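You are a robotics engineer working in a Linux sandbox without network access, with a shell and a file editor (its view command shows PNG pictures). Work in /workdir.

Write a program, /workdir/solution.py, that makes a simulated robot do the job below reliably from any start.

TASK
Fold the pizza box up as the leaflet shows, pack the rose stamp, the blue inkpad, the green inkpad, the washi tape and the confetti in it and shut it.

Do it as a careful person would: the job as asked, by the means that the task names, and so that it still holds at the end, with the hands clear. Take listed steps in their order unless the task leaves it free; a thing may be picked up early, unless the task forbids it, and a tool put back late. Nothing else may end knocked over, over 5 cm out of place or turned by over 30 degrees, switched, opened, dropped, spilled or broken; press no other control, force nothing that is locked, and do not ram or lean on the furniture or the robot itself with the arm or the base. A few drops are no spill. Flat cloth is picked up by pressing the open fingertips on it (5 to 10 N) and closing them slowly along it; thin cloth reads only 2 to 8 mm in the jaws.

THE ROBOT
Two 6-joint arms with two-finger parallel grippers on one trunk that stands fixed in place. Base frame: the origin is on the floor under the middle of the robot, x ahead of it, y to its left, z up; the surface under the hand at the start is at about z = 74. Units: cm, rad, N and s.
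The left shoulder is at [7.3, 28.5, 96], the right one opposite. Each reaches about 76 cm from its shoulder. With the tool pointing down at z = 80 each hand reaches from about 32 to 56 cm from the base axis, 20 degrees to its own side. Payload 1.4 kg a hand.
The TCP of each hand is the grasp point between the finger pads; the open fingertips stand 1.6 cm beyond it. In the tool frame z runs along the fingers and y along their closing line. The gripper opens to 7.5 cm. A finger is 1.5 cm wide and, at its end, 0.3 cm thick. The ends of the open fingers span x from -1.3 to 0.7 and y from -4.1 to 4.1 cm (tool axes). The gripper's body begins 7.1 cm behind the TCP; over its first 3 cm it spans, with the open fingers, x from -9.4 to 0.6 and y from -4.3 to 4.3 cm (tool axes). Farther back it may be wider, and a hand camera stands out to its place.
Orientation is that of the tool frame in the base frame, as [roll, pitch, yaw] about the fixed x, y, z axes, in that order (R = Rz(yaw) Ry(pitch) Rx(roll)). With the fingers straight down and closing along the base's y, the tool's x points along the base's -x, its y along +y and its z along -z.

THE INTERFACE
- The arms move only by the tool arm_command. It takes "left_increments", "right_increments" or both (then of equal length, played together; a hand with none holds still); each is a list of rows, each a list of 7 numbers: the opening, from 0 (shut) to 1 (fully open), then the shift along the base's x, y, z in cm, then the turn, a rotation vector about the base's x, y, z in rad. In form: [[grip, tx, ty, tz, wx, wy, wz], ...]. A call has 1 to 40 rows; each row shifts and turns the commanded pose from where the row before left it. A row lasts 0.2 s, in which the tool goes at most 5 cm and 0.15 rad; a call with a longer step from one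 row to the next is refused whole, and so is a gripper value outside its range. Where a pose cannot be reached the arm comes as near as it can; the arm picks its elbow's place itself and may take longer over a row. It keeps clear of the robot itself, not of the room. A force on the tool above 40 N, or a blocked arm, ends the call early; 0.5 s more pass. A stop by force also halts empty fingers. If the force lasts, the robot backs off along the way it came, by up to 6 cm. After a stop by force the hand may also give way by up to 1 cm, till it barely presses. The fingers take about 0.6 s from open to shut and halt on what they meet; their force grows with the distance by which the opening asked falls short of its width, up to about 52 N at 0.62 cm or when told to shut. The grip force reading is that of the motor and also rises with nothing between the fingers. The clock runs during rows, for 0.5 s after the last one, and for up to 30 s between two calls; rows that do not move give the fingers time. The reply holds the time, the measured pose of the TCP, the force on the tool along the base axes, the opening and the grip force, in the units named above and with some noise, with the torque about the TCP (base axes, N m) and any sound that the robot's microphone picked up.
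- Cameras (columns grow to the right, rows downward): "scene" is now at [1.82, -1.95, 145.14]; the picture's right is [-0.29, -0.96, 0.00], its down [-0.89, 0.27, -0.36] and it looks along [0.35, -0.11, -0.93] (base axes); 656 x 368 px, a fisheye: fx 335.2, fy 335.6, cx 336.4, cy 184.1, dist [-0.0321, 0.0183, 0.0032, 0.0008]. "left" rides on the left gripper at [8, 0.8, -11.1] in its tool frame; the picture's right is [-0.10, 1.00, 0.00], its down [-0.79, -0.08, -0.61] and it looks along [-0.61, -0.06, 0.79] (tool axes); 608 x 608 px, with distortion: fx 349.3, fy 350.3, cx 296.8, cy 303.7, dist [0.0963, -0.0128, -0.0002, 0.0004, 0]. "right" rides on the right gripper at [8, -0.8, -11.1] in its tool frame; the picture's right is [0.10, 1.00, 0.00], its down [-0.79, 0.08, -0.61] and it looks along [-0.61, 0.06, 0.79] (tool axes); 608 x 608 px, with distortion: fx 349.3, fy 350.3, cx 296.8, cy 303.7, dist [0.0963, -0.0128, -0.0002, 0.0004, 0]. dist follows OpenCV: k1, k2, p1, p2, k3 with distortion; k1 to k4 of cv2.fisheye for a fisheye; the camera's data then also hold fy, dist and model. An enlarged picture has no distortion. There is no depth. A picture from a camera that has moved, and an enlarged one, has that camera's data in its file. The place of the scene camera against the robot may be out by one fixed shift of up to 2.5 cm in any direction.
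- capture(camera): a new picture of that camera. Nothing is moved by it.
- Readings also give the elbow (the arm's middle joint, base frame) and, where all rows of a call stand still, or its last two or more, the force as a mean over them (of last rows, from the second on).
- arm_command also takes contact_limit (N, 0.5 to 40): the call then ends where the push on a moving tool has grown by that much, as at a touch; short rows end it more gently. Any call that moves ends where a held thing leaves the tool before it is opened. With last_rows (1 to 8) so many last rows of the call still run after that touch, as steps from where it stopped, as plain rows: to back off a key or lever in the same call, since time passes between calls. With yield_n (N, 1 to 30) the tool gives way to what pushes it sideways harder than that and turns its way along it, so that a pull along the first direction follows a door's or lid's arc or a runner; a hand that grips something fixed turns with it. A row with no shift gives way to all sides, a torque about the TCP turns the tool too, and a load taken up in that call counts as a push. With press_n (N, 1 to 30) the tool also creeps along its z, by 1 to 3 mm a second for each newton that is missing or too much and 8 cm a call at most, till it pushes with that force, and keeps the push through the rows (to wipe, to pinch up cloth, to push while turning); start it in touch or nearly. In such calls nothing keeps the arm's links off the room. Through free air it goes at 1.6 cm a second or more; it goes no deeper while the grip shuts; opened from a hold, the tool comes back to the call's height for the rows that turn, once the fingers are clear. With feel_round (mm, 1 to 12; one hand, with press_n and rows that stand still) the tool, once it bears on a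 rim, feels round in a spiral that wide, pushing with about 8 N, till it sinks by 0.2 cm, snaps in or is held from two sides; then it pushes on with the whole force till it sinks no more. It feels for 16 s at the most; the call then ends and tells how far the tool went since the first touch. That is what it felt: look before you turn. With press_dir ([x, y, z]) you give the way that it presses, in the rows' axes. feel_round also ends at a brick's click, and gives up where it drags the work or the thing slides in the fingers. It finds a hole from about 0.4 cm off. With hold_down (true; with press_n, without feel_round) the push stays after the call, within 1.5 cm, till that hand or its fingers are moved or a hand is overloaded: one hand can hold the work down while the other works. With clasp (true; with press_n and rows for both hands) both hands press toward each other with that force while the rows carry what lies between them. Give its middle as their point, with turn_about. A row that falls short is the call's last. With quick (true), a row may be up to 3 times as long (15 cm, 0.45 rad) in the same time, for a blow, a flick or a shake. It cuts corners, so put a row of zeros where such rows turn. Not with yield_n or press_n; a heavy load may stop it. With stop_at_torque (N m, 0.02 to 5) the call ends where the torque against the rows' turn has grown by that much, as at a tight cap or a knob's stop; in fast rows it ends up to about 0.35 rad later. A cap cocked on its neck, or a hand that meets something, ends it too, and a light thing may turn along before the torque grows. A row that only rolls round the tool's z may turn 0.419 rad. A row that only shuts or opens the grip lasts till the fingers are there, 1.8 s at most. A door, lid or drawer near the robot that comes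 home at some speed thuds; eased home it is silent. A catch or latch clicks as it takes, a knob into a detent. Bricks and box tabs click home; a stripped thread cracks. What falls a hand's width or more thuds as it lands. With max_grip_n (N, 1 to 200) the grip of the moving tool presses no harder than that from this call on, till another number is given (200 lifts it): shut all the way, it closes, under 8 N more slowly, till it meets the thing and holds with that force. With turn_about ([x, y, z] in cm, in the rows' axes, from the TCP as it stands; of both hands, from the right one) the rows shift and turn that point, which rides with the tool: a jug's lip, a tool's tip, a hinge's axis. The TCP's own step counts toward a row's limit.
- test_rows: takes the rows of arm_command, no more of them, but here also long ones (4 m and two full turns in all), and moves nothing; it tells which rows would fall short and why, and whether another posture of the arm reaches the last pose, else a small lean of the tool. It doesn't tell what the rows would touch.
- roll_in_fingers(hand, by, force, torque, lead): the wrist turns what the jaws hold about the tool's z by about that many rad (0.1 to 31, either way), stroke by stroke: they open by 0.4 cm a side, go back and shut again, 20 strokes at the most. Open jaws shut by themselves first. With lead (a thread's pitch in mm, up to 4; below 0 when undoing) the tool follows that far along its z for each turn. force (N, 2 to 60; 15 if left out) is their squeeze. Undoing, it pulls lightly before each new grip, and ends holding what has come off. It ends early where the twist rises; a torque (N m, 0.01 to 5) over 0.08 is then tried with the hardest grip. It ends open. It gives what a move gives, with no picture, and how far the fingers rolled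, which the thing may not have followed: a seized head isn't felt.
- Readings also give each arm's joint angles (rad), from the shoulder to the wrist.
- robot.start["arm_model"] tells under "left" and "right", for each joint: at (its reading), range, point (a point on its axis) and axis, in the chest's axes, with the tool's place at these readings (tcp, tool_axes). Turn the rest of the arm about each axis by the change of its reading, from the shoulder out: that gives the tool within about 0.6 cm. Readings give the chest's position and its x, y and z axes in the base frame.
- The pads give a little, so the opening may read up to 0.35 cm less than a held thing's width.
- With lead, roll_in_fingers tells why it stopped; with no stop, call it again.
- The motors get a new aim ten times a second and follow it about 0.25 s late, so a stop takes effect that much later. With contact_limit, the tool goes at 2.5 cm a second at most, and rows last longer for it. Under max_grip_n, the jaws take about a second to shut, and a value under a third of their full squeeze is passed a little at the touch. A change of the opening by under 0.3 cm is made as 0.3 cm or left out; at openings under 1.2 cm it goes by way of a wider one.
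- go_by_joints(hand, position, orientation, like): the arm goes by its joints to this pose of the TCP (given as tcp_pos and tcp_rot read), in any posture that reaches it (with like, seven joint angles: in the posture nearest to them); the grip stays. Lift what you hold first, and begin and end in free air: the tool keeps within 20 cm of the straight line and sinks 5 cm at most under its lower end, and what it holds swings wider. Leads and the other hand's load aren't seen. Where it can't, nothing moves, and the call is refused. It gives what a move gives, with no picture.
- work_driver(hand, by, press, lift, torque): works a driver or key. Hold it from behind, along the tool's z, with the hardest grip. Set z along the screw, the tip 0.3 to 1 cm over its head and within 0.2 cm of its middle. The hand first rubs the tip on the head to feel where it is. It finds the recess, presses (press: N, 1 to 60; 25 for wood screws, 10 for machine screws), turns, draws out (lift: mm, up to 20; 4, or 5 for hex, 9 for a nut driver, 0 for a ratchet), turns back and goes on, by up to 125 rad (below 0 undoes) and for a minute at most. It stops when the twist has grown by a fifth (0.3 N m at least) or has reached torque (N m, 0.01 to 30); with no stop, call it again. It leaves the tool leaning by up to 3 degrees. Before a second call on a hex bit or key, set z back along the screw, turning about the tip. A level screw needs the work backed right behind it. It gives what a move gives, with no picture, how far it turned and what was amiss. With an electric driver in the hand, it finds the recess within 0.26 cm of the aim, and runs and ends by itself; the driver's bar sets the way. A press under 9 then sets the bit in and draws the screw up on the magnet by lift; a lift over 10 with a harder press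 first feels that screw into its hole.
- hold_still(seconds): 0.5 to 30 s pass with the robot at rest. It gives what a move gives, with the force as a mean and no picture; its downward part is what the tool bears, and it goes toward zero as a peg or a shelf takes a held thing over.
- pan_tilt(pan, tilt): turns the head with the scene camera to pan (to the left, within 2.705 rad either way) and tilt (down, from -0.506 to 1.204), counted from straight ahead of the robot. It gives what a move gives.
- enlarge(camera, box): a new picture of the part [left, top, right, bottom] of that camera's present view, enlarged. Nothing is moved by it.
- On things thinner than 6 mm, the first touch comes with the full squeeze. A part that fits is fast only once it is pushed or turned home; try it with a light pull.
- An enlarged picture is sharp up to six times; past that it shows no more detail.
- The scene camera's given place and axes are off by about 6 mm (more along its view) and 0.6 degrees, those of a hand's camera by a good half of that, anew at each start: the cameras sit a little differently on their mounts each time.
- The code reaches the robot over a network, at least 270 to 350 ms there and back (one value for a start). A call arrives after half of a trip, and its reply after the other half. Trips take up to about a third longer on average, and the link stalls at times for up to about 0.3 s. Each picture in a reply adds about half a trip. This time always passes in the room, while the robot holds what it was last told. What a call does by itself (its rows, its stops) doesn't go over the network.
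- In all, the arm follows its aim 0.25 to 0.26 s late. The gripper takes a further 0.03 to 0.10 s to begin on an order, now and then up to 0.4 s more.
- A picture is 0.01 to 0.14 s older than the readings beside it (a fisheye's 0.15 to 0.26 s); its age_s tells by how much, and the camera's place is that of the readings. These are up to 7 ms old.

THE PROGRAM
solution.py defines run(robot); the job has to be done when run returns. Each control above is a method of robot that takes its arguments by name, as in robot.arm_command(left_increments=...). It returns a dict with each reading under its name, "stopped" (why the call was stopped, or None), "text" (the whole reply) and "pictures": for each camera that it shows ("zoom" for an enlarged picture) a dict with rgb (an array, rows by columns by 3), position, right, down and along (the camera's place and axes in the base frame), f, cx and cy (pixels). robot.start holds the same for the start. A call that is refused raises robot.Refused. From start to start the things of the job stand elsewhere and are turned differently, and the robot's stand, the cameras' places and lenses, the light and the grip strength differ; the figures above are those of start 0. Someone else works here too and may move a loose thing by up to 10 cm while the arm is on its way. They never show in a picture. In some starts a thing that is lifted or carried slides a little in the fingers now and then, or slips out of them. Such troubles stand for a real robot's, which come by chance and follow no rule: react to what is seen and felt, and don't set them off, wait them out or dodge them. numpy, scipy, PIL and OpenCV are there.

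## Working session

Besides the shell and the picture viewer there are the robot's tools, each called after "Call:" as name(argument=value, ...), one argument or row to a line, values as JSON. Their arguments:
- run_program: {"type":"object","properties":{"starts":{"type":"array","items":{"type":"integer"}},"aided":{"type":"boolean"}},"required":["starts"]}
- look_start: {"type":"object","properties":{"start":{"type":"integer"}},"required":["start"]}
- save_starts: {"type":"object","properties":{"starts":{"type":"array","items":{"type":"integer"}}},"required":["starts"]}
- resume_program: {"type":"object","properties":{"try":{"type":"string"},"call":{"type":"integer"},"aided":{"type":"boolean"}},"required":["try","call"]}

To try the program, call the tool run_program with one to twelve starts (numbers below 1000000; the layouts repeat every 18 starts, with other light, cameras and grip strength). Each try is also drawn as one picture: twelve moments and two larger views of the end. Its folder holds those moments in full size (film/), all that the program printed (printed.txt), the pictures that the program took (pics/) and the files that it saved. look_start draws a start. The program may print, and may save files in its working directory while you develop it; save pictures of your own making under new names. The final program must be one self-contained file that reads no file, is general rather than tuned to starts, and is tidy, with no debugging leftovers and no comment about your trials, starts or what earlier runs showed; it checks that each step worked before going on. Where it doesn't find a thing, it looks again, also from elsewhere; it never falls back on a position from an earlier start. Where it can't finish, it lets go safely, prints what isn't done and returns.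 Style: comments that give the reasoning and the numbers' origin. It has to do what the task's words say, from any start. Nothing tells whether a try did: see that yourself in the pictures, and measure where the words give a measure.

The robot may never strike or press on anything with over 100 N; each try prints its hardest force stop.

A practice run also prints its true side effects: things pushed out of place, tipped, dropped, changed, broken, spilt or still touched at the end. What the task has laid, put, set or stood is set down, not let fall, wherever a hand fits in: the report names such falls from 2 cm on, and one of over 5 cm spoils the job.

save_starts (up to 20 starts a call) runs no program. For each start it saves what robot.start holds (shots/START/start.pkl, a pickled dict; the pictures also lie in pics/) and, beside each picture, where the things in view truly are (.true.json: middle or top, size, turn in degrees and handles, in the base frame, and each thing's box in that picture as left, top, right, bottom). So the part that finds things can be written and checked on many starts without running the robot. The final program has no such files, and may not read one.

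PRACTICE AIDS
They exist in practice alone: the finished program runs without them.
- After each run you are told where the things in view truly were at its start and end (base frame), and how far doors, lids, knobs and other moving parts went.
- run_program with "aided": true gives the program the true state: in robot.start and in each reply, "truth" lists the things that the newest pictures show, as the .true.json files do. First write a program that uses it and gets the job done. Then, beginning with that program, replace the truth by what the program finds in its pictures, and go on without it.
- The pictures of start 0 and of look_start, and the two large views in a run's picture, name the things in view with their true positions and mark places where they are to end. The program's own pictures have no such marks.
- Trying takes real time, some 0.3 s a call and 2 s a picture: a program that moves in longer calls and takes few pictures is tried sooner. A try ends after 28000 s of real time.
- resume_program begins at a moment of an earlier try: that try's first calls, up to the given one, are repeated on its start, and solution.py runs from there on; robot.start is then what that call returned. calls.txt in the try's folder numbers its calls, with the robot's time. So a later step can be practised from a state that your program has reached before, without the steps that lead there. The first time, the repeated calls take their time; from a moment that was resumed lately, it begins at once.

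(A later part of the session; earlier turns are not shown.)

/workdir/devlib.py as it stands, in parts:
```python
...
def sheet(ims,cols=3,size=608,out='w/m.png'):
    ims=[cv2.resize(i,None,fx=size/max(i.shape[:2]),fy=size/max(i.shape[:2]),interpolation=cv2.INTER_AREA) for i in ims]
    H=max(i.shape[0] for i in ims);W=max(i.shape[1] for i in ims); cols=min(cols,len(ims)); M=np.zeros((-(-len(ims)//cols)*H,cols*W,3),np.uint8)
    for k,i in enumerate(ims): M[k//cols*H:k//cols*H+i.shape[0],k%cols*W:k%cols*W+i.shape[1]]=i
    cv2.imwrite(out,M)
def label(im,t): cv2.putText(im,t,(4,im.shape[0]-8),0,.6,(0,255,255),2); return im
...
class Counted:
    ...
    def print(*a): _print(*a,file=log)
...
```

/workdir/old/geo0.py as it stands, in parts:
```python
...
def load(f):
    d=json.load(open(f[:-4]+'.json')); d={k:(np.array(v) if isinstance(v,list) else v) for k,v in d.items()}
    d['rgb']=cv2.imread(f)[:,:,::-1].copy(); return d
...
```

View /workdir/runs/073_start13/film.png

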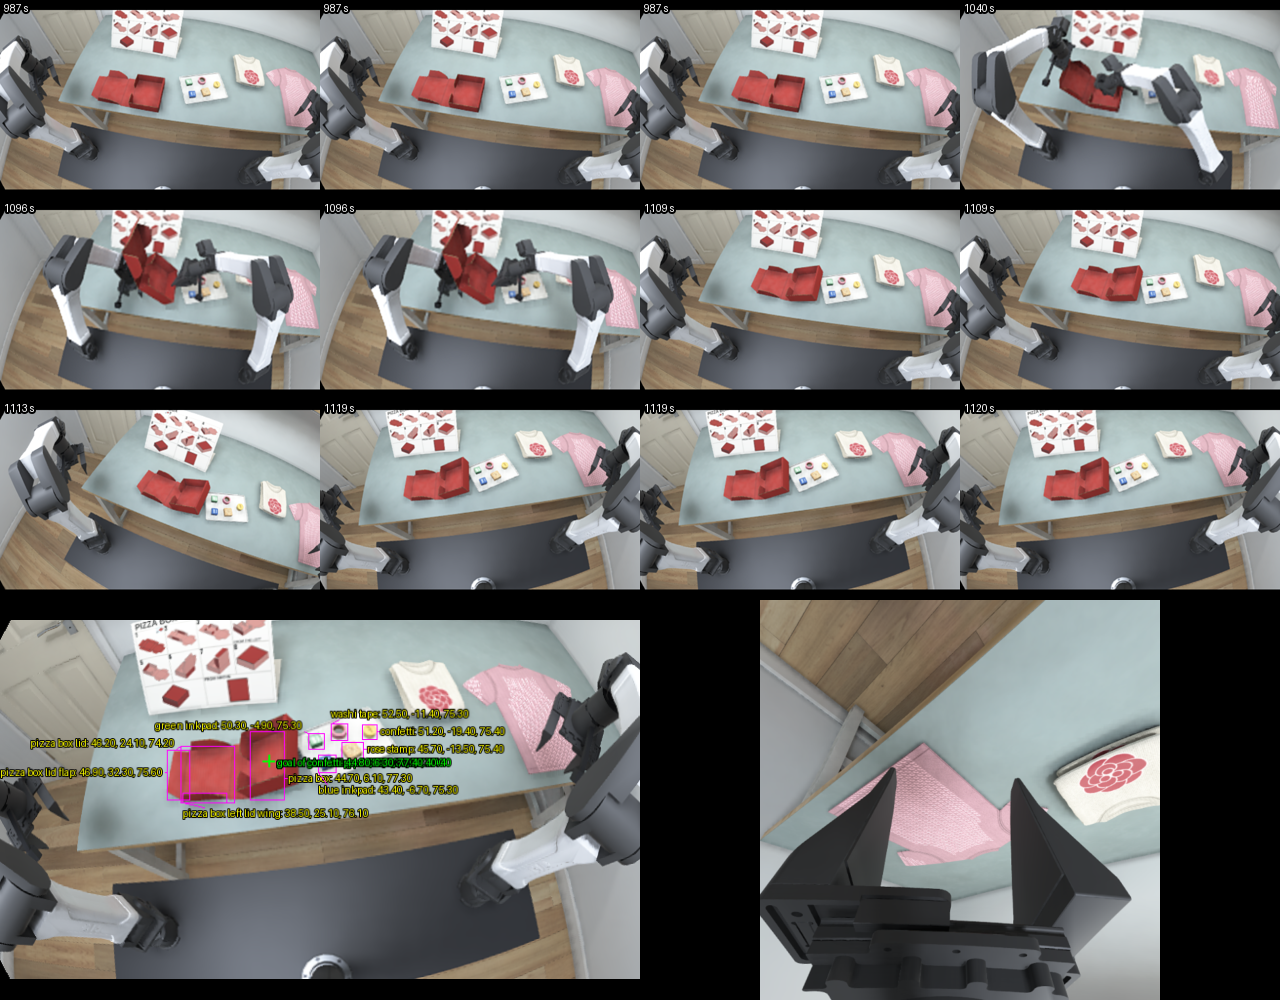

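```bash
cd /workdir && ls -t old | head -40; grep -l "guide\|tuck" old/* 2>/dev/null; ls runs | head -80 | tr '\n' ' '
```

```text
view.txt
src0
an12.py
an11.py
an10.py
an9.py
e33.py
e32.py
e31.py
e30.py
e29.py
e28.py
e27.py
lib5.py
an8.py
e26.py
e25.py
e24.py
e23.py
e22.py
e21.py
e20.py
e19.py
e18.py
e17.py
e14.py
e16.py
e15.py
e13.py
e12.py
e11.py
e10.py
mk.sh
e9.py
lib4.py
e8.py
an7.py
an6.py
e7.py
e6.py
002_start0 003_start5 004_start5 005_start11 006_start5 007_start16 008_start16 009_start16 010_start16 011_start16 012_start16 013_start16 014_start16 015_start16 016_start16 017_start16 018_start16 019_start16 020_start16 021_start16 022_start16 023_start16 024_start16 025_start16 026_start16 027_start16 028_start16 029_start16 030_start16 031_start16 032_start16 033_start16 034_start16 035_start16 036_start16 037_start16 038_start16 039_start16 040_start16 041_start16 042_start16 043_start16 044_start16 045_start16 046_start16 047_start16 048_start16 049_start16 050_start16 051_start16 052_start16 053_start16 054_start16 054_start5 054_start9 055_start0 055_start1 055_start2 055_start3 055_start4 055_start5 055_start6 055_start7 055_start8 056_start3 057_start0 057_start1 057_start10 057_start11 057_start12 057_start14 057_start15 057_start17 057_start2 057_start8 058_start1 058_start10 058_start12 059_start1 059_start10 
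```

```bash
cd /workdir && cat shots/13/pics/*scene*.true.json | python -c "
import json,sys
d=json.load(sys.stdin)
for t in (d if isinstance(d,list) else d['things']): print(t)
" | cut -c1-330 | head -30; ls runs/073_start13/film
```

```text
{'name': 'pizza box', 'centre': [52.3, 23.0, 74.1], 'size': [16.2, 14.1, 0.2], 'yaw': -2.0, 'tilt': 0, 'foot_top_z': [74.0, 74.2], 'box': [173, 105, 221, 165]}
{'name': 'rose stamp', 'centre': [45.7, -13.5, 75.4], 'size': [4.0, 4.0, 2.0], 'yaw': 23.0, 'tilt': 0, 'foot_top_z': [74.4, 76.4], 'box': [328, 103, 350, 126]}
{'name': 'pizza box inside', 'top': [52.3, 23.1, 74.2], 'size': [13.6, 10.6], 'yaw': -2.0}
{'name': 'blue inkpad', 'centre': [43.4, -6.7, 75.3], 'size': [3.2, 3.2, 1.9], 'yaw': 14.0, 'tilt': 0, 'foot_top_z': [74.4, 76.3], 'box': [304, 121, 323, 138]}
{'name': 'green inkpad', 'centre': [50.2, -4.6, 75.3], 'size': [3.2, 3.2, 1.9], 'yaw': 21.0, 'tilt': 0, 'foot_top_z': [74.4, 76.3], 'box': [289, 99, 307, 118]}
{'name': 'washi tape', 'centre': [52.5, -11.4, 75.3], 'size': [4.2, 4.2, 1.8], 'yaw': 18.0, 'tilt': 0, 'foot_top_z': [74.4, 76.2], 'box': [314, 87, 332, 105]}
{'name': 'confetti', 'centre': [51.2, -19.4, 75.4], 'size': [3.6, 3.6, 2.0], 'yaw': 18.0, 'tilt': 0, 'foot_top_z': [74.4, 76.4], 'box': [348, 85, 363, 101]}
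{'name': 'pizza box left front ear', 'centre': [41.3, 13.7, 74.1], 'handles': [[42.2, 11.3, 74.1]], 'moves': 'turns', 'axis': [-1.0, 0.04, 0.0], 'pivot': [41.3, 16.6, 74.1], 'now': -0.0, 'shut_open': [90.0, 0.0], 'box': [222, 148, 246, 170]}
{'name': 'pizza box left side', 'centre': [41.6, 23.3, 74.1], 'moves': 'turns', 'axis': [0.04, 1.0, 0.0], 'pivot': [44.2, 23.3, 74.1], 'now': -0.0, 'shut_open': [90.0, 0.0], 'box': [174, 153, 225, 183]}
{'name': 'pizza box front wall', 'centre': [52.0, 13.3, 74.1], 'moves': 'turns', 'axis': [-1.0, 0.04, 0.0], 'pivot': [52.1, 15.9, 74.1], 'now': -0.0, 'shut_open': [90.0, 0.0], 'box': [221, 95, 246, 153]}
{'name': 'pizza box wall top', 'centre': [51.9, 10.5, 74.1], 'moves': 'turns', 'axis': [-1.0, 0.04, 0.0], 'pivot': [51.9, 10.8, 74.1], 'now': -0.0, 'shut_open': [90.0, 0.0], 'box': [237, 96, 247, 147]}
{'name': 'pizza box left back ear', 'centre': [42.0, 32.9, 74.1], 'handles': [[43.1, 35.0, 74.1]], 'moves': 'turns', 'axis': [1.0, -0.04, 0.0], 'pivot': [41.8, 30.1, 74.1], 'now': 0.0, 'shut_open': [90.0, 0.0]}
{'name': 'pizza box inner wall', 'centre': [51.8, 7.6, 74.1], 'handles': [[51.7, 5.9, 74.1]], 'moves': 'turns', 'axis': [-1.0, 0.04, 0.0], 'pivot': [51.8, 10.2, 74.1], 'now': -0.0, 'shut_open': [90.0, 0.0], 'box': [238, 92, 266, 147]}
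{'name': 'pizza box back wall', 'centre': [52.7, 32.6, 74.1], 'moves': 'turns', 'axis': [1.0, -0.04, 0.0], 'pivot': [52.6, 30.0, 74.1], 'now': -0.0, 'shut_open': [90.0, 0.0], 'box': [156, 154, 173, 169]}
{'name': 'pizza box left lid wing', 'centre': [43.3, 42.5, 74.1], 'handles': [[41.7, 43.8, 74.1]], 'moves': 'turns', 'axis': [0.04, 1.0, 0.0], 'pivot': [45.3, 42.1, 74.1], 'now': 0.0, 'shut_open': [90.0, 0.0], 'box': [118, 168, 154, 192]}
{'name': 'pizza box right front ear', 'centre': [62.6, 12.9, 74.1], 'handles': [[62.1, 10.6, 74.1]], 'moves': 'turns', 'axis': [-1.0, 0.04, 0.0], 'pivot': [62.8, 15.8, 74.1], 'now': -0.0, 'shut_open': [90.0, 0.0], 'box': [222, 83, 241, 99]}
00_987s.png
01_987s.png
02_987s.png
03_1040s.png
04_1096s.png
05_1096s.png
06_1109s.png
07_1109s.png
08_1113s.png
09_1119s.png
10_1119s.png
11_1120s.png
```

```bash
cd /workdir && tail -n 60 old/e28.py old/e29.py old/e30.py old/e31.py old/e32.py old/e33.py | cut -c1-260 | head -190
```

```text
==> old/e28.py <==
def run(robot):
    b=restore(robot,BLOB); resync(b,'left'); b.cmd['right']=CK['right'] if 0 else b.cmd['right']; look(b); cB=box(b); h='left'
    def say(t):
        look(b,'right'); tip=(b.true(h)[0]-cB[0])@cB[1]; print(t,tip[1:],b.force(h)[1:],((b.true('right')[0]-cB[0])@cB[1])[1:],b.force('right')[1:],tstr(b.last).replace('LFE=90 ','').replace('FW=90 WT=84 IW=95','')[4:])
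    V=lambda vz,T,g,F=(0,0),u=-.3,lean=30:vpose(b,cB,u,vz,T,g,F,lean=lean)
    def U(p,T,gap=7.4,F=(0,0)): return V(p+gap/2*np.array([np.cos(np.radians(T)),np.sin(np.radians(T))]),T,gap/7.5,F,lean=15)
    def K(ga,s=6.4,F=(0,0),off=-.3):
        p=lidpt(90,ga,s,off); d=np.array([7.1,3.9])-p
        return U(p,np.degrees(np.arctan2(d[1],d[0])),min(7.4,np.hypot(*d)),F)
    n=Nip(b,'right','front wall',side=1); r=np.radians
    b.path(h,[V(lidpt(45,5,13.2)+[2,11],10,1),V(lidpt(45,5,13.2)+[9,4],-30,1),U(lidpt(45,5,13.2)+[4,-4],-58),U(lidpt(45,5,7.5,-1.5),-62)]); say('behind')
    for be,ga,T in [(60,6,-60),(80,8,-55),(90,15,-52),(90,33,-50)]:
        b.path(h,[U(lidpt(be,ga,6.6,-.3),T)],step=2); say(f'{be} {ga}')
    b.path(h,[K(50)],step=1); say('50')
    checkpoint(b,'half')
    if ang(b,'lid')<40: return
    G=lambda vz,T=-48,F=(0,0):(lambda p:(p[0],p[1],0,F[0]*n.inw+F[1]*UP))(n.pt(r(T),0,vz[0]+7.06,vz[1]))
    b.path('right',[n.pt(r(-40),2.2,1.1,7),n.pt(r(-45),2.2,-4,7.5),G([-12,13]),G([-10,16.5]),G(fl(90,50,50,3.2,-1.5))],hold=1); say('above')
    for ga,th,F in [(52,55,0),(55,70,.7),(59,85,1.4),(64,98,2),(70,103,2.2)]:
        b.path('right',[G(fl(90,ga,th,3.2,-.3),F=(F,0))],hold=1); say(f'g {ga} {th}')
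    checkpoint(b,'in')
    if ang(b,'lid flap')<90: return
    b.path(h,[K(70),K(77,F=(0,-1))],step=1); say('77')
    b.path('right',[G([-9,7.5]),G([-12,12])],step=2); say('g3')
    for ga in (83,89):
        b.path(h,[K(ga,F=(0,-3))],step=1); say(f'{ga}')
    b.path(h,[K(90,F=(0,-10),off=0)],hold=2); say('press')
    p=K(90)
    for z in (1.5,3,6):
        b.path(h,[(p[0]+[0,.7,z],)+p[1:]],step=1);say('free')
    b.path(h,[(p[0]+[0,12,16],)+p[1:]]); say('free')
    b.last=robot.hold_still(seconds=20); look(b); say('wait')
    checkpoint(b,'shut'); b.save()

==> old/e29.py <==
def run(robot):
    b=restore(robot,BLOB); resync(b,'left'); b.cmd['right']=CK['right'] if 0 else b.cmd['right']; look(b); cB=box(b); h='left'
    def say(t):
        look(b,'right'); tip=(b.true(h)[0]-cB[0])@cB[1]; print(t,tip[1:],b.force(h)[1:],((b.true('right')[0]-cB[0])@cB[1])[1:],b.force('right')[1:],tstr(b.last).replace('LFE=90 ','').replace('FW=90 WT=84 IW=95','')[4:])
    V=lambda vz,T,g,F=(0,0),u=-.3,lean=30:vpose(b,cB,u,vz,T,g,F,lean=lean)
    def U(p,T,gap=7.4,F=(0,0)): return V(p+gap/2*np.array([np.cos(np.radians(T)),np.sin(np.radians(T))]),T,gap/7.5,F,lean=15)
    def K(ga,s=6.4,F=(0,0),off=-.3):
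        p=lidpt(90,ga,s,off); d=np.array([7.1,3.9])-p
        return U(p,np.degrees(np.arctan2(d[1],d[0])),min(7.4,np.hypot(*d)),F)
    n=Nip(b,'right','front wall',side=1); r=np.radians
    b.path(h,[V(lidpt(45,5,13.2)+[2,11],10,1),V(lidpt(45,5,13.2)+[9,4],-30,1),U(lidpt(45,5,13.2)+[4,-4],-58),U(lidpt(45,5,7.5,-1.5),-62)]); say('behind')
    for be,ga,T in [(60,6,-60),(80,8,-55),(90,15,-52),(90,33,-50)]:
        b.path(h,[U(lidpt(be,ga,6.6,-.3),T)],step=2); say(f'{be} {ga}')
    b.path(h,[K(50)],step=1); say('50')
    b.path(h,[K(66)],step=1); say('66')
    checkpoint(b,'half')
    g0=ang(b,'lid')
    if g0<52: return
    G=lambda vz,T=-48,F=(0,0):(lambda p:(p[0],p[1],0,F[0]*n.inw+F[1]*UP))(n.pt(r(T),0,vz[0]+7.06,vz[1]))
    b.path('right',[n.pt(r(-45),2.2,-1,6.3),n.pt(r(-45),2.2,-5,7)],hold=1); say('off')
    if ang(b,'lid')<50: return
    b.path('right',[G([-13,12]),G([-10,14.5]),G(fl(90,g0,50,3.2,-1.5))],hold=1); say('above')
    for ga,th,F in [(g0,55,0),(g0+1,70,.7),(g0+3,85,1.4),(64,98,2),(70,103,2.2)]:
        b.path('right',[G(fl(90,ga,th,3.2,-.3),F=(F,0))],hold=1); say(f'g {ga} {th}')
    checkpoint(b,'in')
    if ang(b,'lid flap')<90: return
    b.path(h,[K(75),K(84,F=(0,-1))],step=1); say('77')
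    b.path('right',[G([-9,7.5]),G([-12,12])],step=2); say('g3')
    for ga in (87,90):
        b.path(h,[K(ga,F=(0,-3))],step=1); say(f'{ga}')
    b.path(h,[K(90,F=(0,-10),off=0)],hold=2); say('press')
    p=K(90)
    for z in (1.5,3,6):
        b.path(h,[(p[0]+[0,.7,z],)+p[1:]],step=1);say('free')
    b.path(h,[(p[0]+[0,12,16],)+p[1:]]); say('free')
    b.last=robot.hold_still(seconds=20); look(b); say('wait')
    checkpoint(b,'shut'); b.save()

==> old/e30.py <==
def run(robot):
    b=restore(robot,BLOB);  look(b); cB=box(b); h='left'
    def say(t):
        look(b,'right'); tip=(b.true(h)[0]-cB[0])@cB[1]; print(t,tip[1:],b.force(h)[1:],((b.true('right')[0]-cB[0])@cB[1])[1:],b.force('right')[1:],tstr(b.last).replace('LFE=90 ','').replace('FW=90 WT=84 IW=95','')[4:])
    V=lambda vz,T,g,F=(0,0),u=-.3,lean=30:vpose(b,cB,u,vz,T,g,F,lean=lean)
    def U(p,T,gap=7.4,F=(0,0)): return V(p+gap/2*np.array([np.cos(np.radians(T)),np.sin(np.radians(T))]),T,gap/7.5,F,lean=15)
    def K(ga,s=6.4,F=(0,0),off=-.3):
        p=lidpt(90,ga,s,off); d=np.array([7.1,3.9])-p
        return U(p,np.degrees(np.arctan2(d[1],d[0])),min(7.4,np.hypot(*d)),F)
    n=Nip(b,'right','front wall',side=1); r=np.radians
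    g0=61
    if g0<52: return
    G=lambda vz,T=-48,F=(0,0):(lambda p:(p[0],p[1],0,F[0]*n.inw+F[1]*UP))(n.pt(r(T),0,vz[0]+7.06,vz[1]))
    b.path('right',[n.pt(r(-45),2.2,-1,6.3),n.pt(r(-45),2.2,-5,7)],hold=1); resync(b,'right'); say('off')
    if ang(b,'lid')<50: return
    b.path('right',[G([-13,12]),G([-10,14.5]),G(fl(90,g0,50,3.2,-1.5))],hold=1); say('above')
    for ga,th,F in [(g0,55,0),(g0+1,70,.7),(g0+3,85,1.4),(64,98,2),(70,103,2.2)]:
        b.path('right',[G(fl(90,ga,th,3.2,-.3),F=(F,0))],hold=1); say(f'g {ga} {th}')
    checkpoint(b,'in')
    if ang(b,'lid flap')<90: return
    b.path(h,[K(75),K(84,F=(0,-1))],step=1); say('77')
    b.path('right',[G([-9,7.5]),G([-12,12])],step=2); say('g3')
    for ga in (87,90):
        b.path(h,[K(ga,F=(0,-3))],step=1); say(f'{ga}')
    b.path(h,[K(90,F=(0,-10),off=0)],hold=2); say('press')
    p=K(90)
    for z in (1.5,3,6):
        b.path(h,[(p[0]+[0,.7,z],)+p[1:]],step=1);say('free')
    b.path(h,[(p[0]+[0,12,16],)+p[1:]]); say('free')
    b.last=robot.hold_still(seconds=20); look(b); say('wait')
    checkpoint(b,'shut'); b.save()

==> old/e31.py <==
def run(robot):
    b=restore(robot,BLOB);  look(b); cB=box(b); h='left'
    def say(t):
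        look(b,'right'); tip=(b.true(h)[0]-cB[0])@cB[1]; print(t,tip[1:],b.force(h)[1:],((b.true('right')[0]-cB[0])@cB[1])[1:],b.force('right')[1:],tstr(b.last).replace('LFE=90 ','').replace('FW=90 WT=84 IW=95','')[4:])
    V=lambda vz,T,g,F=(0,0),u=-.3,lean=30:vpose(b,cB,u,vz,T,g,F,lean=lean)
    def U(p,T,gap=7.4,F=(0,0)): return V(p+gap/2*np.array([np.cos(np.radians(T)),np.sin(np.radians(T))]),T,gap/7.5,F,lean=15)
    def K(ga,s=6.4,F=(0,0),off=-.3):
        p=lidpt(90,ga,s,off); d=np.array([7.1,3.9])-p
        return U(p,np.degrees(np.arctan2(d[1],d[0])),min(7.4,np.hypot(*d)),F)
    n=Nip(b,'right','front wall',side=1); r=np.radians
    G=lambda vz,T=-48,F=(0,0):(lambda p:(p[0],p[1],0,F[0]*n.inw+F[1]*UP))(n.pt(r(T),0,vz[0]+7.06,vz[1]))
    for p,F in [((-5.0,7.5),2.5),((-4.6,7.3),2.5),((-4.8,6.6),2.5)]:
        b.path('right',[G(p,F=(F,0))],hold=1); say(f'g {p}')
    if ang(b,'lid')<73: return
    b.path(h,[K(78),K(84,F=(0,-1))],step=1); say('77')
    b.path('right',[G([-9,7.5]),G([-12,12])],step=2); say('g3')
    for ga in (87,90):
        b.path(h,[K(ga,F=(0,-3))],step=1); say(f'{ga}')
    b.path(h,[K(90,F=(0,-10),off=0)],hold=2); say('press')
    p=K(90)
    for z in (1.5,3,6):
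        b.path(h,[(p[0]+[0,.7,z],)+p[1:]],step=1);say('free')
    b.path(h,[(p[0]+[0,12,16],)+p[1:]]); say('free')
    b.last=robot.hold_still(seconds=20); look(b); say('wait')
    checkpoint(b,'shut'); b.save()

==> old/e32.py <==
def run(robot):
    b=restore(robot,BLOB); b.cmd=CMD(b); c0=b.cmd['right']; b.cmd['right']=(c0[0]+b.meas('right')[0]-np.array(LASTP(b)),c0[1]);  look(b); cB=box(b); h='left'
    def say(t):
        look(b,'right'); tip=(b.true(h)[0]-cB[0])@cB[1]; print(t,tip[1:],b.force(h)[1:],((b.true('right')[0]-cB[0])@cB[1])[1:],b.force('right')[1:],tstr(b.last).replace('LFE=90 ','').replace('FW=90 WT=84 IW=95','')[4:])
    V=lambda vz,T,g,F=(0,0),u=-.3,lean=30:vpose(b,cB,u,vz,T,g,F,lean=lean)
    def U(p,T,gap=7.4,F=(0,0)): return V(p+gap/2*np.array([np.cos(np.radians(T)),np.sin(np.radians(T))]),T,gap/7.5,F,lean=15)
    def K(ga,s=6.4,F=(0,0),off=-.3):
        p=lidpt(90,ga,s,off); d=np.array([7.1,3.9])-p
        return U(p,np.degrees(np.arctan2(d[1],d[0])),min(7.4,np.hypot(*d)),F)
    n=Nip(b,'right','front wall',side=1); r=np.radians
    G=lambda vz,T=-48,F=(0,0):(lambda p:(p[0],p[1],0,F[0]*n.inw+F[1]*UP))(n.pt(r(T),0,vz[0]+7.06,vz[1]))
    b.path(h,[K(80,F=(0,-1))],step=1); say('80')
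    for p,F in [((-5.3,6.4),2.5),((-5.9,6.2),2),((-6.5,6.2),1)]:
        b.path('right',[G(p,F=(F,0))],hold=1); say(f'g {p}')
    b.path(h,[K(84,F=(0,-2))],step=1); say('84')
    b.path('right',[G([-9,7.5]),G([-12,12])],step=2); say('g3')
    for ga in (87,90):
        b.path(h,[K(ga,F=(0,-3))],step=1); say(f'{ga}')
    b.path(h,[K(90,F=(0,-10),off=0)],hold=2); say('press')
    p=K(90)
    for z in (1.5,3,6):
        b.path(h,[(p[0]+[0,.7,z],)+p[1:]],step=1);say('free')
    b.path(h,[(p[0]+[0,12,16],)+p[1:]]); say('free')
    b.last=robot.hold_still(seconds=20); look(b); say('wait')
    checkpoint(b,'shut'); b.save()

def CMD(b):
    import base64
    d=pickle.loads(base64.b64decode(BLOB)); b.grip=d['grip']; return d['cmd']

def LASTP(b):
    import base64
    return pickle.loads(base64.b64decode(BLOB))['last']['right_tcp_pos']

==> old/e33.py <==
def run(robot):
    b=Rob2(robot); look(b); c,B=box(b); rng=np.random.default_rng(1)
    b.park('right'); b.park('left')
    D=[]
    for h in HANDS:
        b.calibrate(h,c,B)
        sg=1 if h=='left' else -1; base=np.array([6,30*sg,74]); out=unit(c-base); side=np.cross(UP,out); ch=b.chain[h]
        k=0
        while k<12:
            tip=c+B@[rng.uniform(-7,7),rng.uniform(-12,12 if h=='left' else 0),rng.uniform(6,10)]
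            z=-UP+out*rng.uniform(-.4,.9)+side*rng.uniform(-.9,.9); roll=rng.uniform(-1.8,1.8)
            R=frame(z,-out*np.cos(roll)+side*np.sin(roll))
            q,m=ch.inverse(tip-1.6*R[:,2],R,np.array([0,.7,1.2,.8,1.57,0]))
            if m>.05 or (q<ch.low+[.15,.15,.45,.15,.15,.15]).any() or (q>ch.high-.15).any(): continue
            if (tip-R[:,2]*12+R[:,0]*10)[2]<80 or (tip-R[:,2]*10-R[:,0]*9)[2]<79: continue
            k+=1
            b.to(h,tip,R,0); q0=b.qcmd(h); s=rng.choice([-1,1],6)
            for sgn in (1,-1):
                d=s*sgn*np.array([.03,.02,.03,.06,.06,.1])
                for qq in (q0+d,q0):
```

```bash
cd /workdir && cat old/e27.py old/e26.py | cut -c1-240; for r in 046 047 048 049 050 051 052; do echo == $r; head -c 1500 runs/${r}_start16/printed.txt; done
```

```text
def run(robot):
    b=restore(robot,BLOB); look(b,'left'); cB=box(b); h='left'
    def say(t):
        look(b,'right'); tip=(b.true(h)[0]-cB[0])@cB[1]; print(t,tip[1:],b.force(h)[1:],((b.true('right')[0]-cB[0])@cB[1])[1:],b.force('right')[1:],tstr(b.last).replace('LFE=90 ','').replace('FW=90 WT=84 IW=96','')[4:])
    V=lambda vz,T,g,F=(0,0),u=-.3,lean=30:vpose(b,cB,u,vz,T,g,F,lean=lean)
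    P=lambda be,ga,s,off,T,F=(0,0):V(lidpt(be,ga,s,off),T,0,F,lean=20)
    n=Nip(b,'right','front wall',side=1); r=np.radians
    b.path(h,[V(fl(0,0,75,2.6),-15,0,lean=0)]); b.path(h,[V(fl(0,0,75,2.6),-15,.2,lean=0),V(fl(0,0,75,2.6),-15,.2),V(fl(0,0,75,2.6),-15,0)],hold=3); say('regrip')
    b.path(h,[V(fl(be,ga,90+T-be-ga,2.8),T,0) for be,ga,T in [(10,5,0),(25,8,12),(45,10,25),(65,10,35),(80,10,42),(90,10,48)]],step=2); say('up')
    b.path(h,[V(fl(be,10,90+T-be-10,2.8),T,0) for be,T in ((70,35),(48,18))],step=2); b.path(h,[V(fl(48,10,50,3),18,.6)],hold=2); b.path(h,[V(fl(48,10,50,7),18,.6)]); look(b); print(tstr(b.last))
    b.path(h,[V(lidpt(45,9,13.2)+[4,7],-10,0),V(lidpt(45,9,13.2)+[5,0],-35,0),P(45,9,10,-2,-50)]); say('behind')
    checkpoint(b,'behind')
    for be,ga,T in [(60,8,-45),(80,10,-35),(90,15,-30),(90,35,-25),(90,46,-25)]:
        b.path(h,[P(be,ga,10,-.4,T)],step=2); say(f'{be} {ga}')
    checkpoint(b,'half')
    if ang(b,'lid')<40: return
    G=lambda vz,T=-45:n.pt(r(T),0,vz[0]+7.06,vz[1])
    b.path('right',[n.pt(r(-40),2.2,1.1,6),n.pt(r(-45),2.2,-4,7.5),G([-12,13]),G([-10,16.5]),G(fl(90,46,45,3.2,-1.5))],hold=1); say('above')
    for ga,th in [(48,55),(52,70),(56,85),(60,98),(67,102),(73,102)]:
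        b.play({'right':(lambda t:(t[0][-1:]*1,t[1][-1:]))(b.track('right',[G(fl(90,ga,th,3.1,-.3))])),h:(lambda t:(t[0][-1:]*1,t[1][-1:]))(b.track(h,[P(90,ga,10,-.3,-25)]))},hold=1); say(f'g {ga} {th}')
    if ang(b,'lid')<60: return
    b.path('right',[G([-9,7.5]),G([-12,12])],step=2); say('g3')
    for be,ga,T in [(90,83,-20),(90,89,-20)]:
        b.path(h,[P(be,ga,10,-.2,T,(0,-1))],step=1); say(f'{be} {ga}')
    b.path(h,[P(90,90,10,0,-20,(0,-10))],hold=2); say('press')
    for z in (1.5,3,6):
        b.path(h,[P(90,90,10,-z,-20)],step=1);say('free')
    b.path(h,[P(90,90,0,-16,-20)]); say('free')
    b.last=robot.hold_still(seconds=20); look(b); say('wait')
    checkpoint(b,'shut'); b.save()
def run(robot):
    b=restore(robot,BLOB); look(b,'left')
    flat(Nip(b,'left','right lid wing'),a=4.6,forces=((155,3),(165,6)))
    n=Nip(b,'left','lid flap')
    for k in range(4):
        n.lift(touch=k==0,Tm=25 if k==0 else 33)
        if ang(b,n.name)>16: break
    n.pinch(ang(b,n.name),-25); n.tilt(0); look(b)
    m=Nip(b,'right','front wall',side=1); r=np.radians; b.local['right']=np.zeros(3)
    b.path('right',[m.pt(r(-40),2.2,0,10)]); look(b,'right')
    b.path('right',[m.pt(r(-40),2.2,1.1,6.5)],step=2); b.path('right',[m.pt(r(-40),2.2,1.1,4.8,4)],step=.4,hold=1); fsay(m,'V'); look(b,'right'); print(n.hh,n.side)
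    checkpoint(b,'pinched')
    look(b,'left'); cB=box(b); h='left'
    def say(t):
        look(b,'right'); tip=(b.true(h)[0]-cB[0])@cB[1]; print(t,tip[1:],b.force(h)[1:],((b.true('right')[0]-cB[0])@cB[1])[1:],b.force('right')[1:],tstr(b.last).replace('LFE=90 ','').replace('FW=90 WT=84 IW=95',''))
    V=lambda vz,T,g,F=(0,0),u=-.3,lean=0:vpose(b,cB,u,vz,T,g,F,lean=lean)
    P=lambda be,ga,s,off,T,F=(0,0):V(lidpt(be,ga,s,off),T,0,F,lean=15)
    n=Nip(b,'right','front wall',side=1); r=np.radians
    b.path(h,[V(fl(be,ga,90+T-be-ga,3.0),T,0) for be,ga,T in [(10,5,8),(25,8,15),(45,10,25),(25,6,0)]],step=2)
    b.path(h,[V(fl(22,4,60,3),0,.6)],hold=2); b.path(h,[V(fl(22,4,60,8),0,.6)]); look(b); print(tstr(b.last))
    b.path(h,[V(lidpt(20,3,13.2)+[5,9],-20,0,lean=25),V(lidpt(20,3,13.2)+[4,-1],-45,0,lean=25),V(lidpt(20,3,11.5,-1.5),-55,0,lean=25)]); say('behind')
    for be,ga,T in [(40,8,-55),(60,8,-45),(80,10,-35),(90,15,-30),(90,35,-25),(90,46,-25)]:
        b.path(h,[P(be,ga,10,-.4,T)],step=2); say(f'{be} {ga}')
    checkpoint(b,'half')
    G=lambda vz,T=-45:n.pt(r(T),0,vz[0]+7.06,vz[1])
    b.path('right',[n.pt(r(-40),2.2,1.1,6),n.pt(r(-45),2.2,-4,7.5),G([-12,13]),G([-10,16.5]),G(fl(90,46,45,3.2,-1.5))],hold=1); say('above')
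    for ga,th in [(48,55),(52,70),(56,85),(60,98),(67,102),(73,102)]:
        b.play({'right':(lambda t:(t[0][-1:]*1,t[1][-1:]))(b.track('right',[G(fl(90,ga,th,3.1,-.3))])),h:(lambda t:(t[0][-1:]*1,t[1][-1:]))(b.track(h,[P(90,ga,10,-.3,-25)]))},hold=1); say(f'g {ga} {th}')
    b.path('right',[G([-9,7.5]),G([-12,12])],step=2); say('g3')
    for be,ga,T in [(90,83,-20),(90,89,-20)]:
        b.path(h,[P(be,ga,10,-.2,T,(0,-1))],step=1); say(f'{be} {ga}')
    b.path(h,[P(90,90,10,0,-20,(0,-10))],hold=2); say('press')
    for z in (1.5,3,6):
        b.path(h,[P(90,90,10,-z,-20)],step=1);say('free')
    b.path(h,[P(90,90,0,-16,-20)]); say('free')
    b.last=robot.hold_still(seconds=20); look(b); say('wait')
    checkpoint(b,'shut'); b.save()
== 046
front wall [(np.float64(76.54280969629099), 1)]
box [39.8, 13.6, 74.1] -1.0 t0 LS=89 RS=90 LBE=88 FW=90 WT=84 IW=95 LID=-2 FL=51 LW=84 RW=82
unreachable left [39.92 43.44 80.56] 16.2 [-0.63  1.48  0.28  1.54  0.86 -0.91]
clipped left [ 0.    0.    0.02 -0.04  0.    0.  ]
unreachable left [39.8  36.46 79.52] 1.95 [-0.52  1.21  1.05  1.54  0.73 -0.88]
clipped left [ 0.    0.    0.   -0.05  0.    0.  ]
behind [24.31  2.86] [ 3.9 -2.8] [-6.97  4.48] [-1.3  4.5] box [39.7, 13.5, 74.1] -1.0 t0 LS=89 RS=90  BW=12 FL=51 LW=84 RW=82
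40 8 [18.3  10.17] [ 4.3 -3.2] [-6.97  4.47] [-0.6  5. ] box [39.7, 13.5, 74.2] -1.0 t0 LS=89 RS=90  BW=36 LID=10 FL=50 LW=84 RW=82
60 8 [13.97 13.34] [ 2.1 -2.1] [-6.98  4.47] [-1.3  6. ] box [39.7, 13.6, 74.3] -1.0 t1 LS=89 RS=90  BW=54 LID=11 FL=50 LW=84 RW=82
80 10 [ 8.56 14.92] [ 1.  -2.1] [-6.98  4.47] [-2.   6.3] box [39.7, 13.6, 74.3] -1.0 t1 LS=89 RS=90  BW=77 LID=10 FL=50 LW=84 RW=82
90 15 [ 5.13 14.76] [2.5 0.7] [-6.98  4.47] [-1.4  5.7] box [39.8, 13.6, 74.3] -1.0 t1 LS=89 RS=90  BW=90 LID=11 FL=50 LW=84 RW=82
90 35 [ 2.16 13.66] [ 3.9 -0.3] [-6.98  4.47] [-1.9  4.6] box [39.8, 13.6, 74.3] -1.0 t2 LS=89 RS=90  BW=90 LID=30 FL=50 LW=84 RW=82
90 46 [ 0.89 12.77] [4.7 4.6] [-6.98  4.47] [-1.8  6.1] box [39.8, 13.6, 74.3] -1.0 t2 LS=89 RS=90  BW=90 LID=39 FL=50 LW=84 RW=81
CHECKPOINT half 1153.6
above [ 0.79 12.8 ] [1.2 2.3] [-5.82 15.93] [-1.8 -0.7] box [39.8, 11.9, 74.1] -2.0 t0 LS=89 LBE=90 RBE=90  BW=90 LID=32 FL=50 LW=84 RW=81
g 48 55 [ 0.13 1== 047
right lid wing [(np.float64(0.27928857213029246), 1), (np.float64(0.31419088014482266), -1)]
  land: T 7 gap 7.38 x 4.79 z 0.10 Fz 15 G 0 box [39.8, 13.0, 74.1] -1.0 t0 LS=89 RS=90 LBE=88 RBE=88 FL=1 LW=84 RW=83
  up: T 32 gap 3.06 x 4.85 z -0.18 Fz 11 G 0 box [39.9, 13.0, 74.1] -1.0 t0 LS=89 RS=90 LBE=88 RBE=88 FL=1 LW=84 RW=143
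  3: T 26 gap 2.34 x 4.81 z -0.04 Fz 7 G 0 box [39.9, 13.0, 74.1] -1.0 t0 LS=89 RS=90 LBE=88 RBE=88 FL=1 LW=84 RW=157
  6: T 16 gap 1.98 x 4.78 z -0.04 Fz 11 G 0 box [39.9, 13.0, 74.1] -1.0 t0 LS=89 RS=90 LBE=88 RBE=88 FL=1 LW=84 RW=168
  back: T 8 gap 7.35 x 4.54 z 0.10 Fz 14 G 0 box [39.9, 13.0, 74.1] -1.0 t0 LS=89 RS=90 LBE=88 RBE=88 FL=1 LW=84 RW=94
  free: T 8 gap 7.35 x 4.48 z 6.80 Fz -2 G 0 box [39.9, 13.0, 74.1] -1.0 t0 LS=89 RS=90 LBE=88 RBE=88 FL=1 LW=84 RW=94
lid flap [(np.float64(333.95849177083414), 1), (np.float64(0.03760636990267893), -1)]
  local [ 0.    0.   -0.58]
  shut: T -2 gap 5.37 x 0.37 z 0.09 Fz 15 G 8 box [39.9, 13.5, 74.1] -1.0 t0 LS=89 RS=90 LBE=88 RBE=88 FL=1 LW=84 RW=94
  tilt: T 24 gap 4.77 x 0.41 z 0.10 Fz 14 G 6 box [39.9, 13.4, 74.1] -1.0 t0 LS=89 RS=90 LBE=88 RBE=88 FL=31 LW=84 RW=94
  free: T 12 gap 7.47 x 0.66 z 6.79 Fz -2 G 0 box [39.9, 13.3, 74.1] -1.0 t0 LS=89 RS=90 LBE=88 RBE=88 FL=11 LW=84 RW=94
  shut: T -1 gap 5.46 x 0.44 z 0.07 Fz 16 G 6 box [39.9, 13.9, 74.1] -1.0 t0 LS=89 RS=90 LBE=88 RBE=88 FL=11 LW=84 RW=94
  tilt: T 31 gap 4.38 x 0.41 z 0.14 Fz 12 G 2 box [39.9, 13.4, 74.1] -1.0 t0 LS=89 RS=90 LBE=88 == 048
front wall [(np.float64(78.15746348951322), 1)]
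regrip [25.97  2.49] [-0.1  0. ] [-7.14  4.43] [-0.1  4.8] [39.9, 13.0, 74.2] -1.0 t1 LS=89  LID=2 FL=72 LW=84 RW=93
up [ 3.07 20.36] [ 5.7 -0.7] [-7.18  4.44] [-1.1  6.5] [40.0, 13.3, 74.7] -1.0 t5 LS=89  LID=9 FL=35 LW=84 RW=93
box [40.3, 13.2, 74.3] -1.0 t2 LS=89 RS=90 LFE=90 FW=90 WT=84 IW=96 FL=48 LW=84 RW=93
behind [20.44 11.94] [4.9 8.3] [-7.3   4.42] [-3.6  7.4] [40.6, 12.5, 74.1] -4.0 t0 LS=89 RS=90 LBE=89 FW=90 WT=84 IW=95 FL=51 LW=84 RW=93
CHECKPOINT behind 1169.1
60 8 [13.92 15.54] [3.9 4.4] [-7.42  4.45] [-2.   6.7] [40.7, 12.3, 74.1] -5.0 t0 LS=89 RS=90 LBE=89 FW=90 WT=84 IW=95 LID=43 FL=51 LW=84 RW=93
80 10 [ 8.34 15.46] [1.1 0. ] [-7.41  4.45] [-2.9  5.9] [40.7, 12.3, 74.1] -5.0 t0 LS=89 RS=90 FW=90 WT=84 IW=95 BW=54 LID=44 FL=51 LW=84 RW=93
90 15 [ 4.87 14.86] [1. 0.] [-7.41  4.46] [-2.4  6.3] [40.7, 12.3, 74.1] -5.0 t0 LS=89 RS=90 FW=90 WT=84 IW=95 BW=67 LID=44 FL=51 LW=84 RW=93
90 35 [ 1.75 13.76] [1.5 0. ] [-7.41  4.46] [-2.4  5.9] [40.7, 12.3, 74.1] -5.0 t0 LS=89 RS=90 FW=90 WT=84 IW=95 BW=77 LID=49 FL=51 LW=84 RW=93
90 46 [ 0.22 12.73] [0.  1.2] [-7.4   4.45] [-3.   5.8] [40.7, 12.3, 74.1] -5.0 t0 LS=89 RS=90 FW=90 WT=84 IW=95 BW=81 LID=54 FL=51 LW=86 RW=93
CHECKPOINT half 1178.5
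above [ 0.24 12.73] [0.9 0.8] [-5.88 15.8 ] [-1.7  0.4] [40.7, 12.4, 74.1] -5.0 t0 LS=89 LBE=89 RBE=89 FW=90 WT=84 IW=95 BW=81 LID=53 FL=51 LW=86 RW=93
g 48 55 [-0.11 12.42] [0.5 1.3] [-5.83 13.91] [-1.3  0. ] [40.7, 12.3, 74.1] -5== 049
resync left t 1167.1 p [39.71 27.7  96.98] err [ 0.    0.03 -0.18] rerr [0.04 0.23 0.11] F [-1.5  0.3 -1.8] gap 4.5
front wall [(np.float64(75.23902367405273), 1)]
behind [18.46  5.07] [ 6.1 -2.3] [-7.48  4.45] [0.4 4.2] [40.2, 13.1, 74.2] -1.0 t0 LS=89 FW=90 WT=84 IW=96 BW=42 LID=1 FL=48 LW=84 RW=93
60 6 [14.57  7.11] [ 3.  -1.3] [-7.46  4.44] [0.3 5.6] [40.3, 13.1, 74.1] -1.0 t0 LBE=89 FW=90 WT=84 IW=96 BW=61 LID=2 FL=48 LW=84 RW=93
80 8 [10.76  8.47] [ 2.2 -0.5] [-7.46  4.44] [-1.5  5.2] [40.3, 13.1, 74.2] -1.0 t0 LBE=89 RBE=89  BW=80 LID=4 LW=84 RW=93
90 15 [8.17 8.65] [ 5.  -2.7] [-7.46  4.44] [-0.5  5.3] [40.3, 13.1, 74.2] -1.0 t0 LBE=90 RBE=90  BW=90 LID=9 LW=84 RW=93
90 33 [6.46 8.05] [3.4 0.3] [-7.47  4.43] [-1.4  6.1] [40.3, 13.1, 74.3] -1.0 t1 LS=89 LBE=90 RBE=90  BW=90 LID=26 LW=84 RW=93
50 [5.09 7.15] [1.5 2. ] [-7.48  4.43] [-0.6  6. ] [40.3, 13.1, 74.3] -1.0 t1 LBE=90 RBE=90  BW=90 LID=40 FL=48 LW=84 RW=93
CHECKPOINT half 1181.0
above [5.06 7.16] [1.3 1.5] [-7.84 12.19] [-0.8  0.2] [39.7, 4.5, 74.1] -1.0 t0 LBE=89 RBE=88  BW=57 LID=20 FL=48 LW=84 RW=93
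g 52 55 [5.05 7.15] [0.8 0.9] [-7.84 10.3 ] [0.5 1. ] [39.7, 4.4, 74.1] -1.0 t0 LS=89 LBE=89  BW=57 LID=20 FL=48 LW=84 RW=93
g 55 70 [5.04 7.14] [0.4 1.3] [-7.59  9.02] [-0.8 -0.4] [39.7, 4.3, 74.1] -1.0 t0 LS=89 LBE=89  BW=57 LID=20 FL=48 LW=84 RW=93
g 59 85 [5.03 7.13] [0.9 1.5] [-7.09  7.63] [-0.2  0.5] [39.7, 4.3, 74.1] -1.0 t0 LS=89 RS=90 LBE=89  BW=56 LID=20 LW=84 RW=93
g 64 98 [4.97 7.14] [0.4 0.6] [-6.63 == 050
resync left t 1167.1 p [39.71 27.7  96.98] err [ 0.    0.03 -0.18] rerr [0.04 0.23 0.11] F [-1.6  0.4 -1.9] gap 4.5
front wall [(np.float64(75.23902367405273), 1)]
behind [18.41  5.02] [ 5.3 -2. ] [-7.46  4.44] [0.2 4.3] [40.3, 13.2, 74.2] -1.0 t1 LS=89 FW=90 WT=84 IW=96 BW=41 LID=1 FL=48 LW=84 RW=93
60 6 [14.55  7.12] [ 2.6 -0.5] [-7.46  4.44] [-0.8  4.8] [40.3, 13.2, 74.2] -1.0 t0 LBE=89 FW=90 WT=84 IW=96 BW=60 LID=1 FL=48 LW=84 RW=93
80 8 [10.78  8.49] [ 3.4 -1.1] [-7.46  4.44] [-1.1  5.7] [40.3, 13.1, 74.2] -1.0 t1 LBE=89 RBE=89  BW=80 LID=4 LW=84 RW=93
90 15 [8.13 8.64] [ 3.9 -0.3] [-7.46  4.44] [-1.8  5.6] [40.3, 13.1, 74.2] -1.0 t1 LBE=90 RBE=90  BW=90 LID=9 LW=84 RW=93
90 33 [6.51 8.12] [ 3.4 -1. ] [-7.46  4.43] [-0.8  5.9] [40.3, 13.1, 74.3] -1.0 t1 LS=89 LBE=90 RBE=90  BW=90 LID=25 LW=84 RW=93
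50 [5.09 7.16] [ 3.8 -0.2] [-7.47  4.43] [-2.   5.8] [40.3, 13.1, 74.3] -1.0 t1 LBE=90 RBE=90  BW=90 LID=41 FL=48 LW=84 RW=93
66 [4.44 5.97] [2. 1.] [-7.46  4.44] [-0.6  4.8] [40.3, 13.1, 74.1] -1.0 t0 LBE=90 RBE=90  BW=90 LID=61 FL=48 LW=87
CHECKPOINT half 1183.4
off [4.43 5.98] [0.5 0.6] [-13.96   3.44] [ 1.  -1.4] [40.3, 13.1, 74.1] -1.0 t0 LS=89 LBE=90 RBE=90  BW=90 LID=61 LW=87 RW=93
above [4.41 5.98] [ 0.3 -0.1] [-9.44  9.33] [-2.5  1.2] [40.3, 13.0, 74.1] -1.0 t0 LBE=90 RBE=90  BW=90 LID=61 FL=48 LW=87
g 60.9 55 [4.4  5.99] [1.5 0.1] [-8.8   8.08] [ 0.9 -1.4] [40.3, 13.0, 74.1] -1.0 t0 LBE=90 RBE=90  BW=90 LID=61 FL=48 LW=87
g 61.9 70 [4.39 5.99] [1.  0.4] [-8.3   7.28]== 051
front wall [(np.float64(75.29408318987502), 1)]
resync right t 1187.4 p [38.5  -2.47 78.72] err [-0.15 -0.05 -0.34] rerr [-0.11  0.46  0.  ] F [ 0.1  0.1 -1. ] gap 2.31
off [4.49 6.  ] [2.1 0.3] [-14.1    3.54] [ 0.1 -1. ] [40.3, 13.1, 74.1] -1.0 t0 LS=89 LBE=90 RBE=90  BW=90 LID=61 FL=48 LW=87 RW=93
above [4.48 6.01] [ 1.2 -0.4] [-8.03 12.14] [-0.9  1.3] [40.3, 13.0, 74.1] -1.0 t0 LS=89 LBE=90 RBE=90 FW=90 WT=84 BW=90 LID=61 FL=48 LW=87 RW=93
g 61 55 [4.47 6.01] [ 0.3 -0.3] [-7.53 10.85] [-0.2  1.1] [40.3, 13.0, 74.1] -1.0 t0 LBE=90 RBE=90  BW=90 LID=61 FL=48 LW=87 RW=93
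g 62 70 [4.46 6.01] [ 0.2 -1.5] [-7.05 10.04] [-0.9  2.3] [40.3, 13.0, 74.1] -1.0 t0 LBE=90 RBE=90  BW=90 LID=61 FL=60 LW=87 RW=93
g 64 85 [4.47 6.01] [ 1.4 -0.3] [-6.41  9.09] [-1.9  1. ] [40.3, 13.3, 74.1] -1.0 t0 LBE=90 RBE=90  BW=90 LID=63 FL=71 LW=87 RW=93
g 64 98 [4.47 5.99] [ 1.9 -0.1] [-5.9   8.64] [-2.7  1. ] [40.3, 13.4, 74.1] -1.0 t0 LBE=90 RBE=90  BW=90 LID=63 FL=81 LW=87 RW=93
g 70 103 [4.62 5.9 ] [ 1.8 -0.5] [-5.67  7.37] [-2.5  1.4] [40.3, 13.4, 74.1] -1.0 t0 LS=89 LBE=90 RBE=90  BW=88 LID=70 FL=87 LW=87 RW=93
CHECKPOINT in 1199.3
== 052
front wall [(np.float64(68.26749958549277), 1)]
g (-5.0, 7.5) [4.46 5.79] [2.  0.4] [-4.76  8.03] [-4.1  2.8] [40.3, 13.4, 74.1] -1.0 t0 LS=89 RS=90 LBE=89  BW=85 LID=70 FL=103 LW=87
g (-4.6, 7.3) [4.47 5.79] [2.1 0.3] [-4.42  7.94] [-3.7  0.8] [40.4, 13.4, 74.1] -1.0 t0 LS=89 RS=90 LBE=89  BW=85 LID=70 FL=111 LW=87
g (-4.8, 6.6) [4.47 5.79] [ 1.3 -0.5] [-4.43  7.42] [-1.8  1.4] [40.4, 13.4, 74.1] -1.0 t0 LS=89 LBE=89  BW=85 LID=70 FL=112 LW=87 RW=93
```

```bash
cd /workdir && cat lib.py; python - <<'E'
from lib import *
ims=[]
for f in sorted(glob.glob('runs/05[67]_start*/sv.pkl')):
    d=pickle.load(open(f,'rb')); z=d['zoom']; z=z if isinstance(z,dict) else z[0]
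    print(f,d.keys(),z['rgb'].shape)
    ims.append(label(np.ascontiguousarray(z['rgb'][:,:,::-1]),f[5:-7]))
sheet(ims,4,480)
E
```

```text
import glob as _g
for _p in sorted(_g.glob('/workdir/src/*.py'))+['/workdir/devlib.py']: exec(compile(open(_p).read(),_p,'exec'))
fm=_f
def resee(f,prep=None,share=.55):
    import os
    d=pickle.load(open(f,'rb')); st=pickle.load(open(os.path.dirname(f)+'/start.pkl','rb'))
    b=Belief({h:Chain(st,h) for h in HANDS}); b.x,b.P,b.angles,b.doubt,b.last_posture=d['prior']
    v=View.__new__(View); v.__dict__=dict(d['view']); v.rgb=cv2.imdecode(d['png'],1); v.hidden=np.zeros(v.rgb.shape[:2],np.uint8); v.p,v.R=d['raw']
    if prep: prep(b,d)
    t=time.process_time(); ok=b.see(v,d['camera'],{h:Posture(*q) for h,q in d['post'].items()},share); t=time.process_time()-t
    return ok,b,v,d,{k:round(b.angle(k)-a,1) for k,a in d['angles'].items() if abs(b.angle(k)-a)>2.5},t
runs/056_start3/sv.pkl dict_keys(['start', 'head', 'x', 'P', 'zoom', 'truth', 'post']) (656, 656, 3)
runs/057_start0/sv.pkl dict_keys(['start', 'head', 'x', 'P', 'zoom', 'truth', 'post']) (656, 656, 3)
runs/057_start1/sv.pkl dict_keys(['start', 'head', 'x', 'P', 'zoom', 'truth', 'post']) (656, 656, 3)
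runs/057_start10/sv.pkl dict_keys(['start', 'head', 'x', 'P', 'zoom', 'truth', 'post']) (656, 656, 3)
runs/057_start11/sv.pkl dict_keys(['start', 'head', 'x', 'P', 'zoom', 'truth', 'post']) (656, 656, 3)
runs/057_start12/sv.pkl dict_keys(['start', 'head', 'x', 'P', 'zoom', 'truth', 'post']) (656, 656, 3)
runs/057_start14/sv.pkl dict_keys(['start', 'head', 'x', 'P', 'zoom', 'truth', 'post']) (656, 656, 3)
runs/057_start15/sv.pkl dict_keys(['start', 'head', 'x', 'P', 'zoom', 'truth', 'post']) (656, 656, 3)
runs/057_start17/sv.pkl dict_keys(['start', 'head', 'x', 'P', 'zoom', 'truth', 'post']) (656, 656, 3)
runs/057_start2/sv.pkl dict_keys(['start', 'head', 'x', 'P', 'zoom', 'truth', 'post']) (656, 656, 3)
runs/057_start8/sv.pkl dict_keys(['start', 'head', 'x', 'P', 'zoom', 'truth', 'post']) (656, 656, 3)
```

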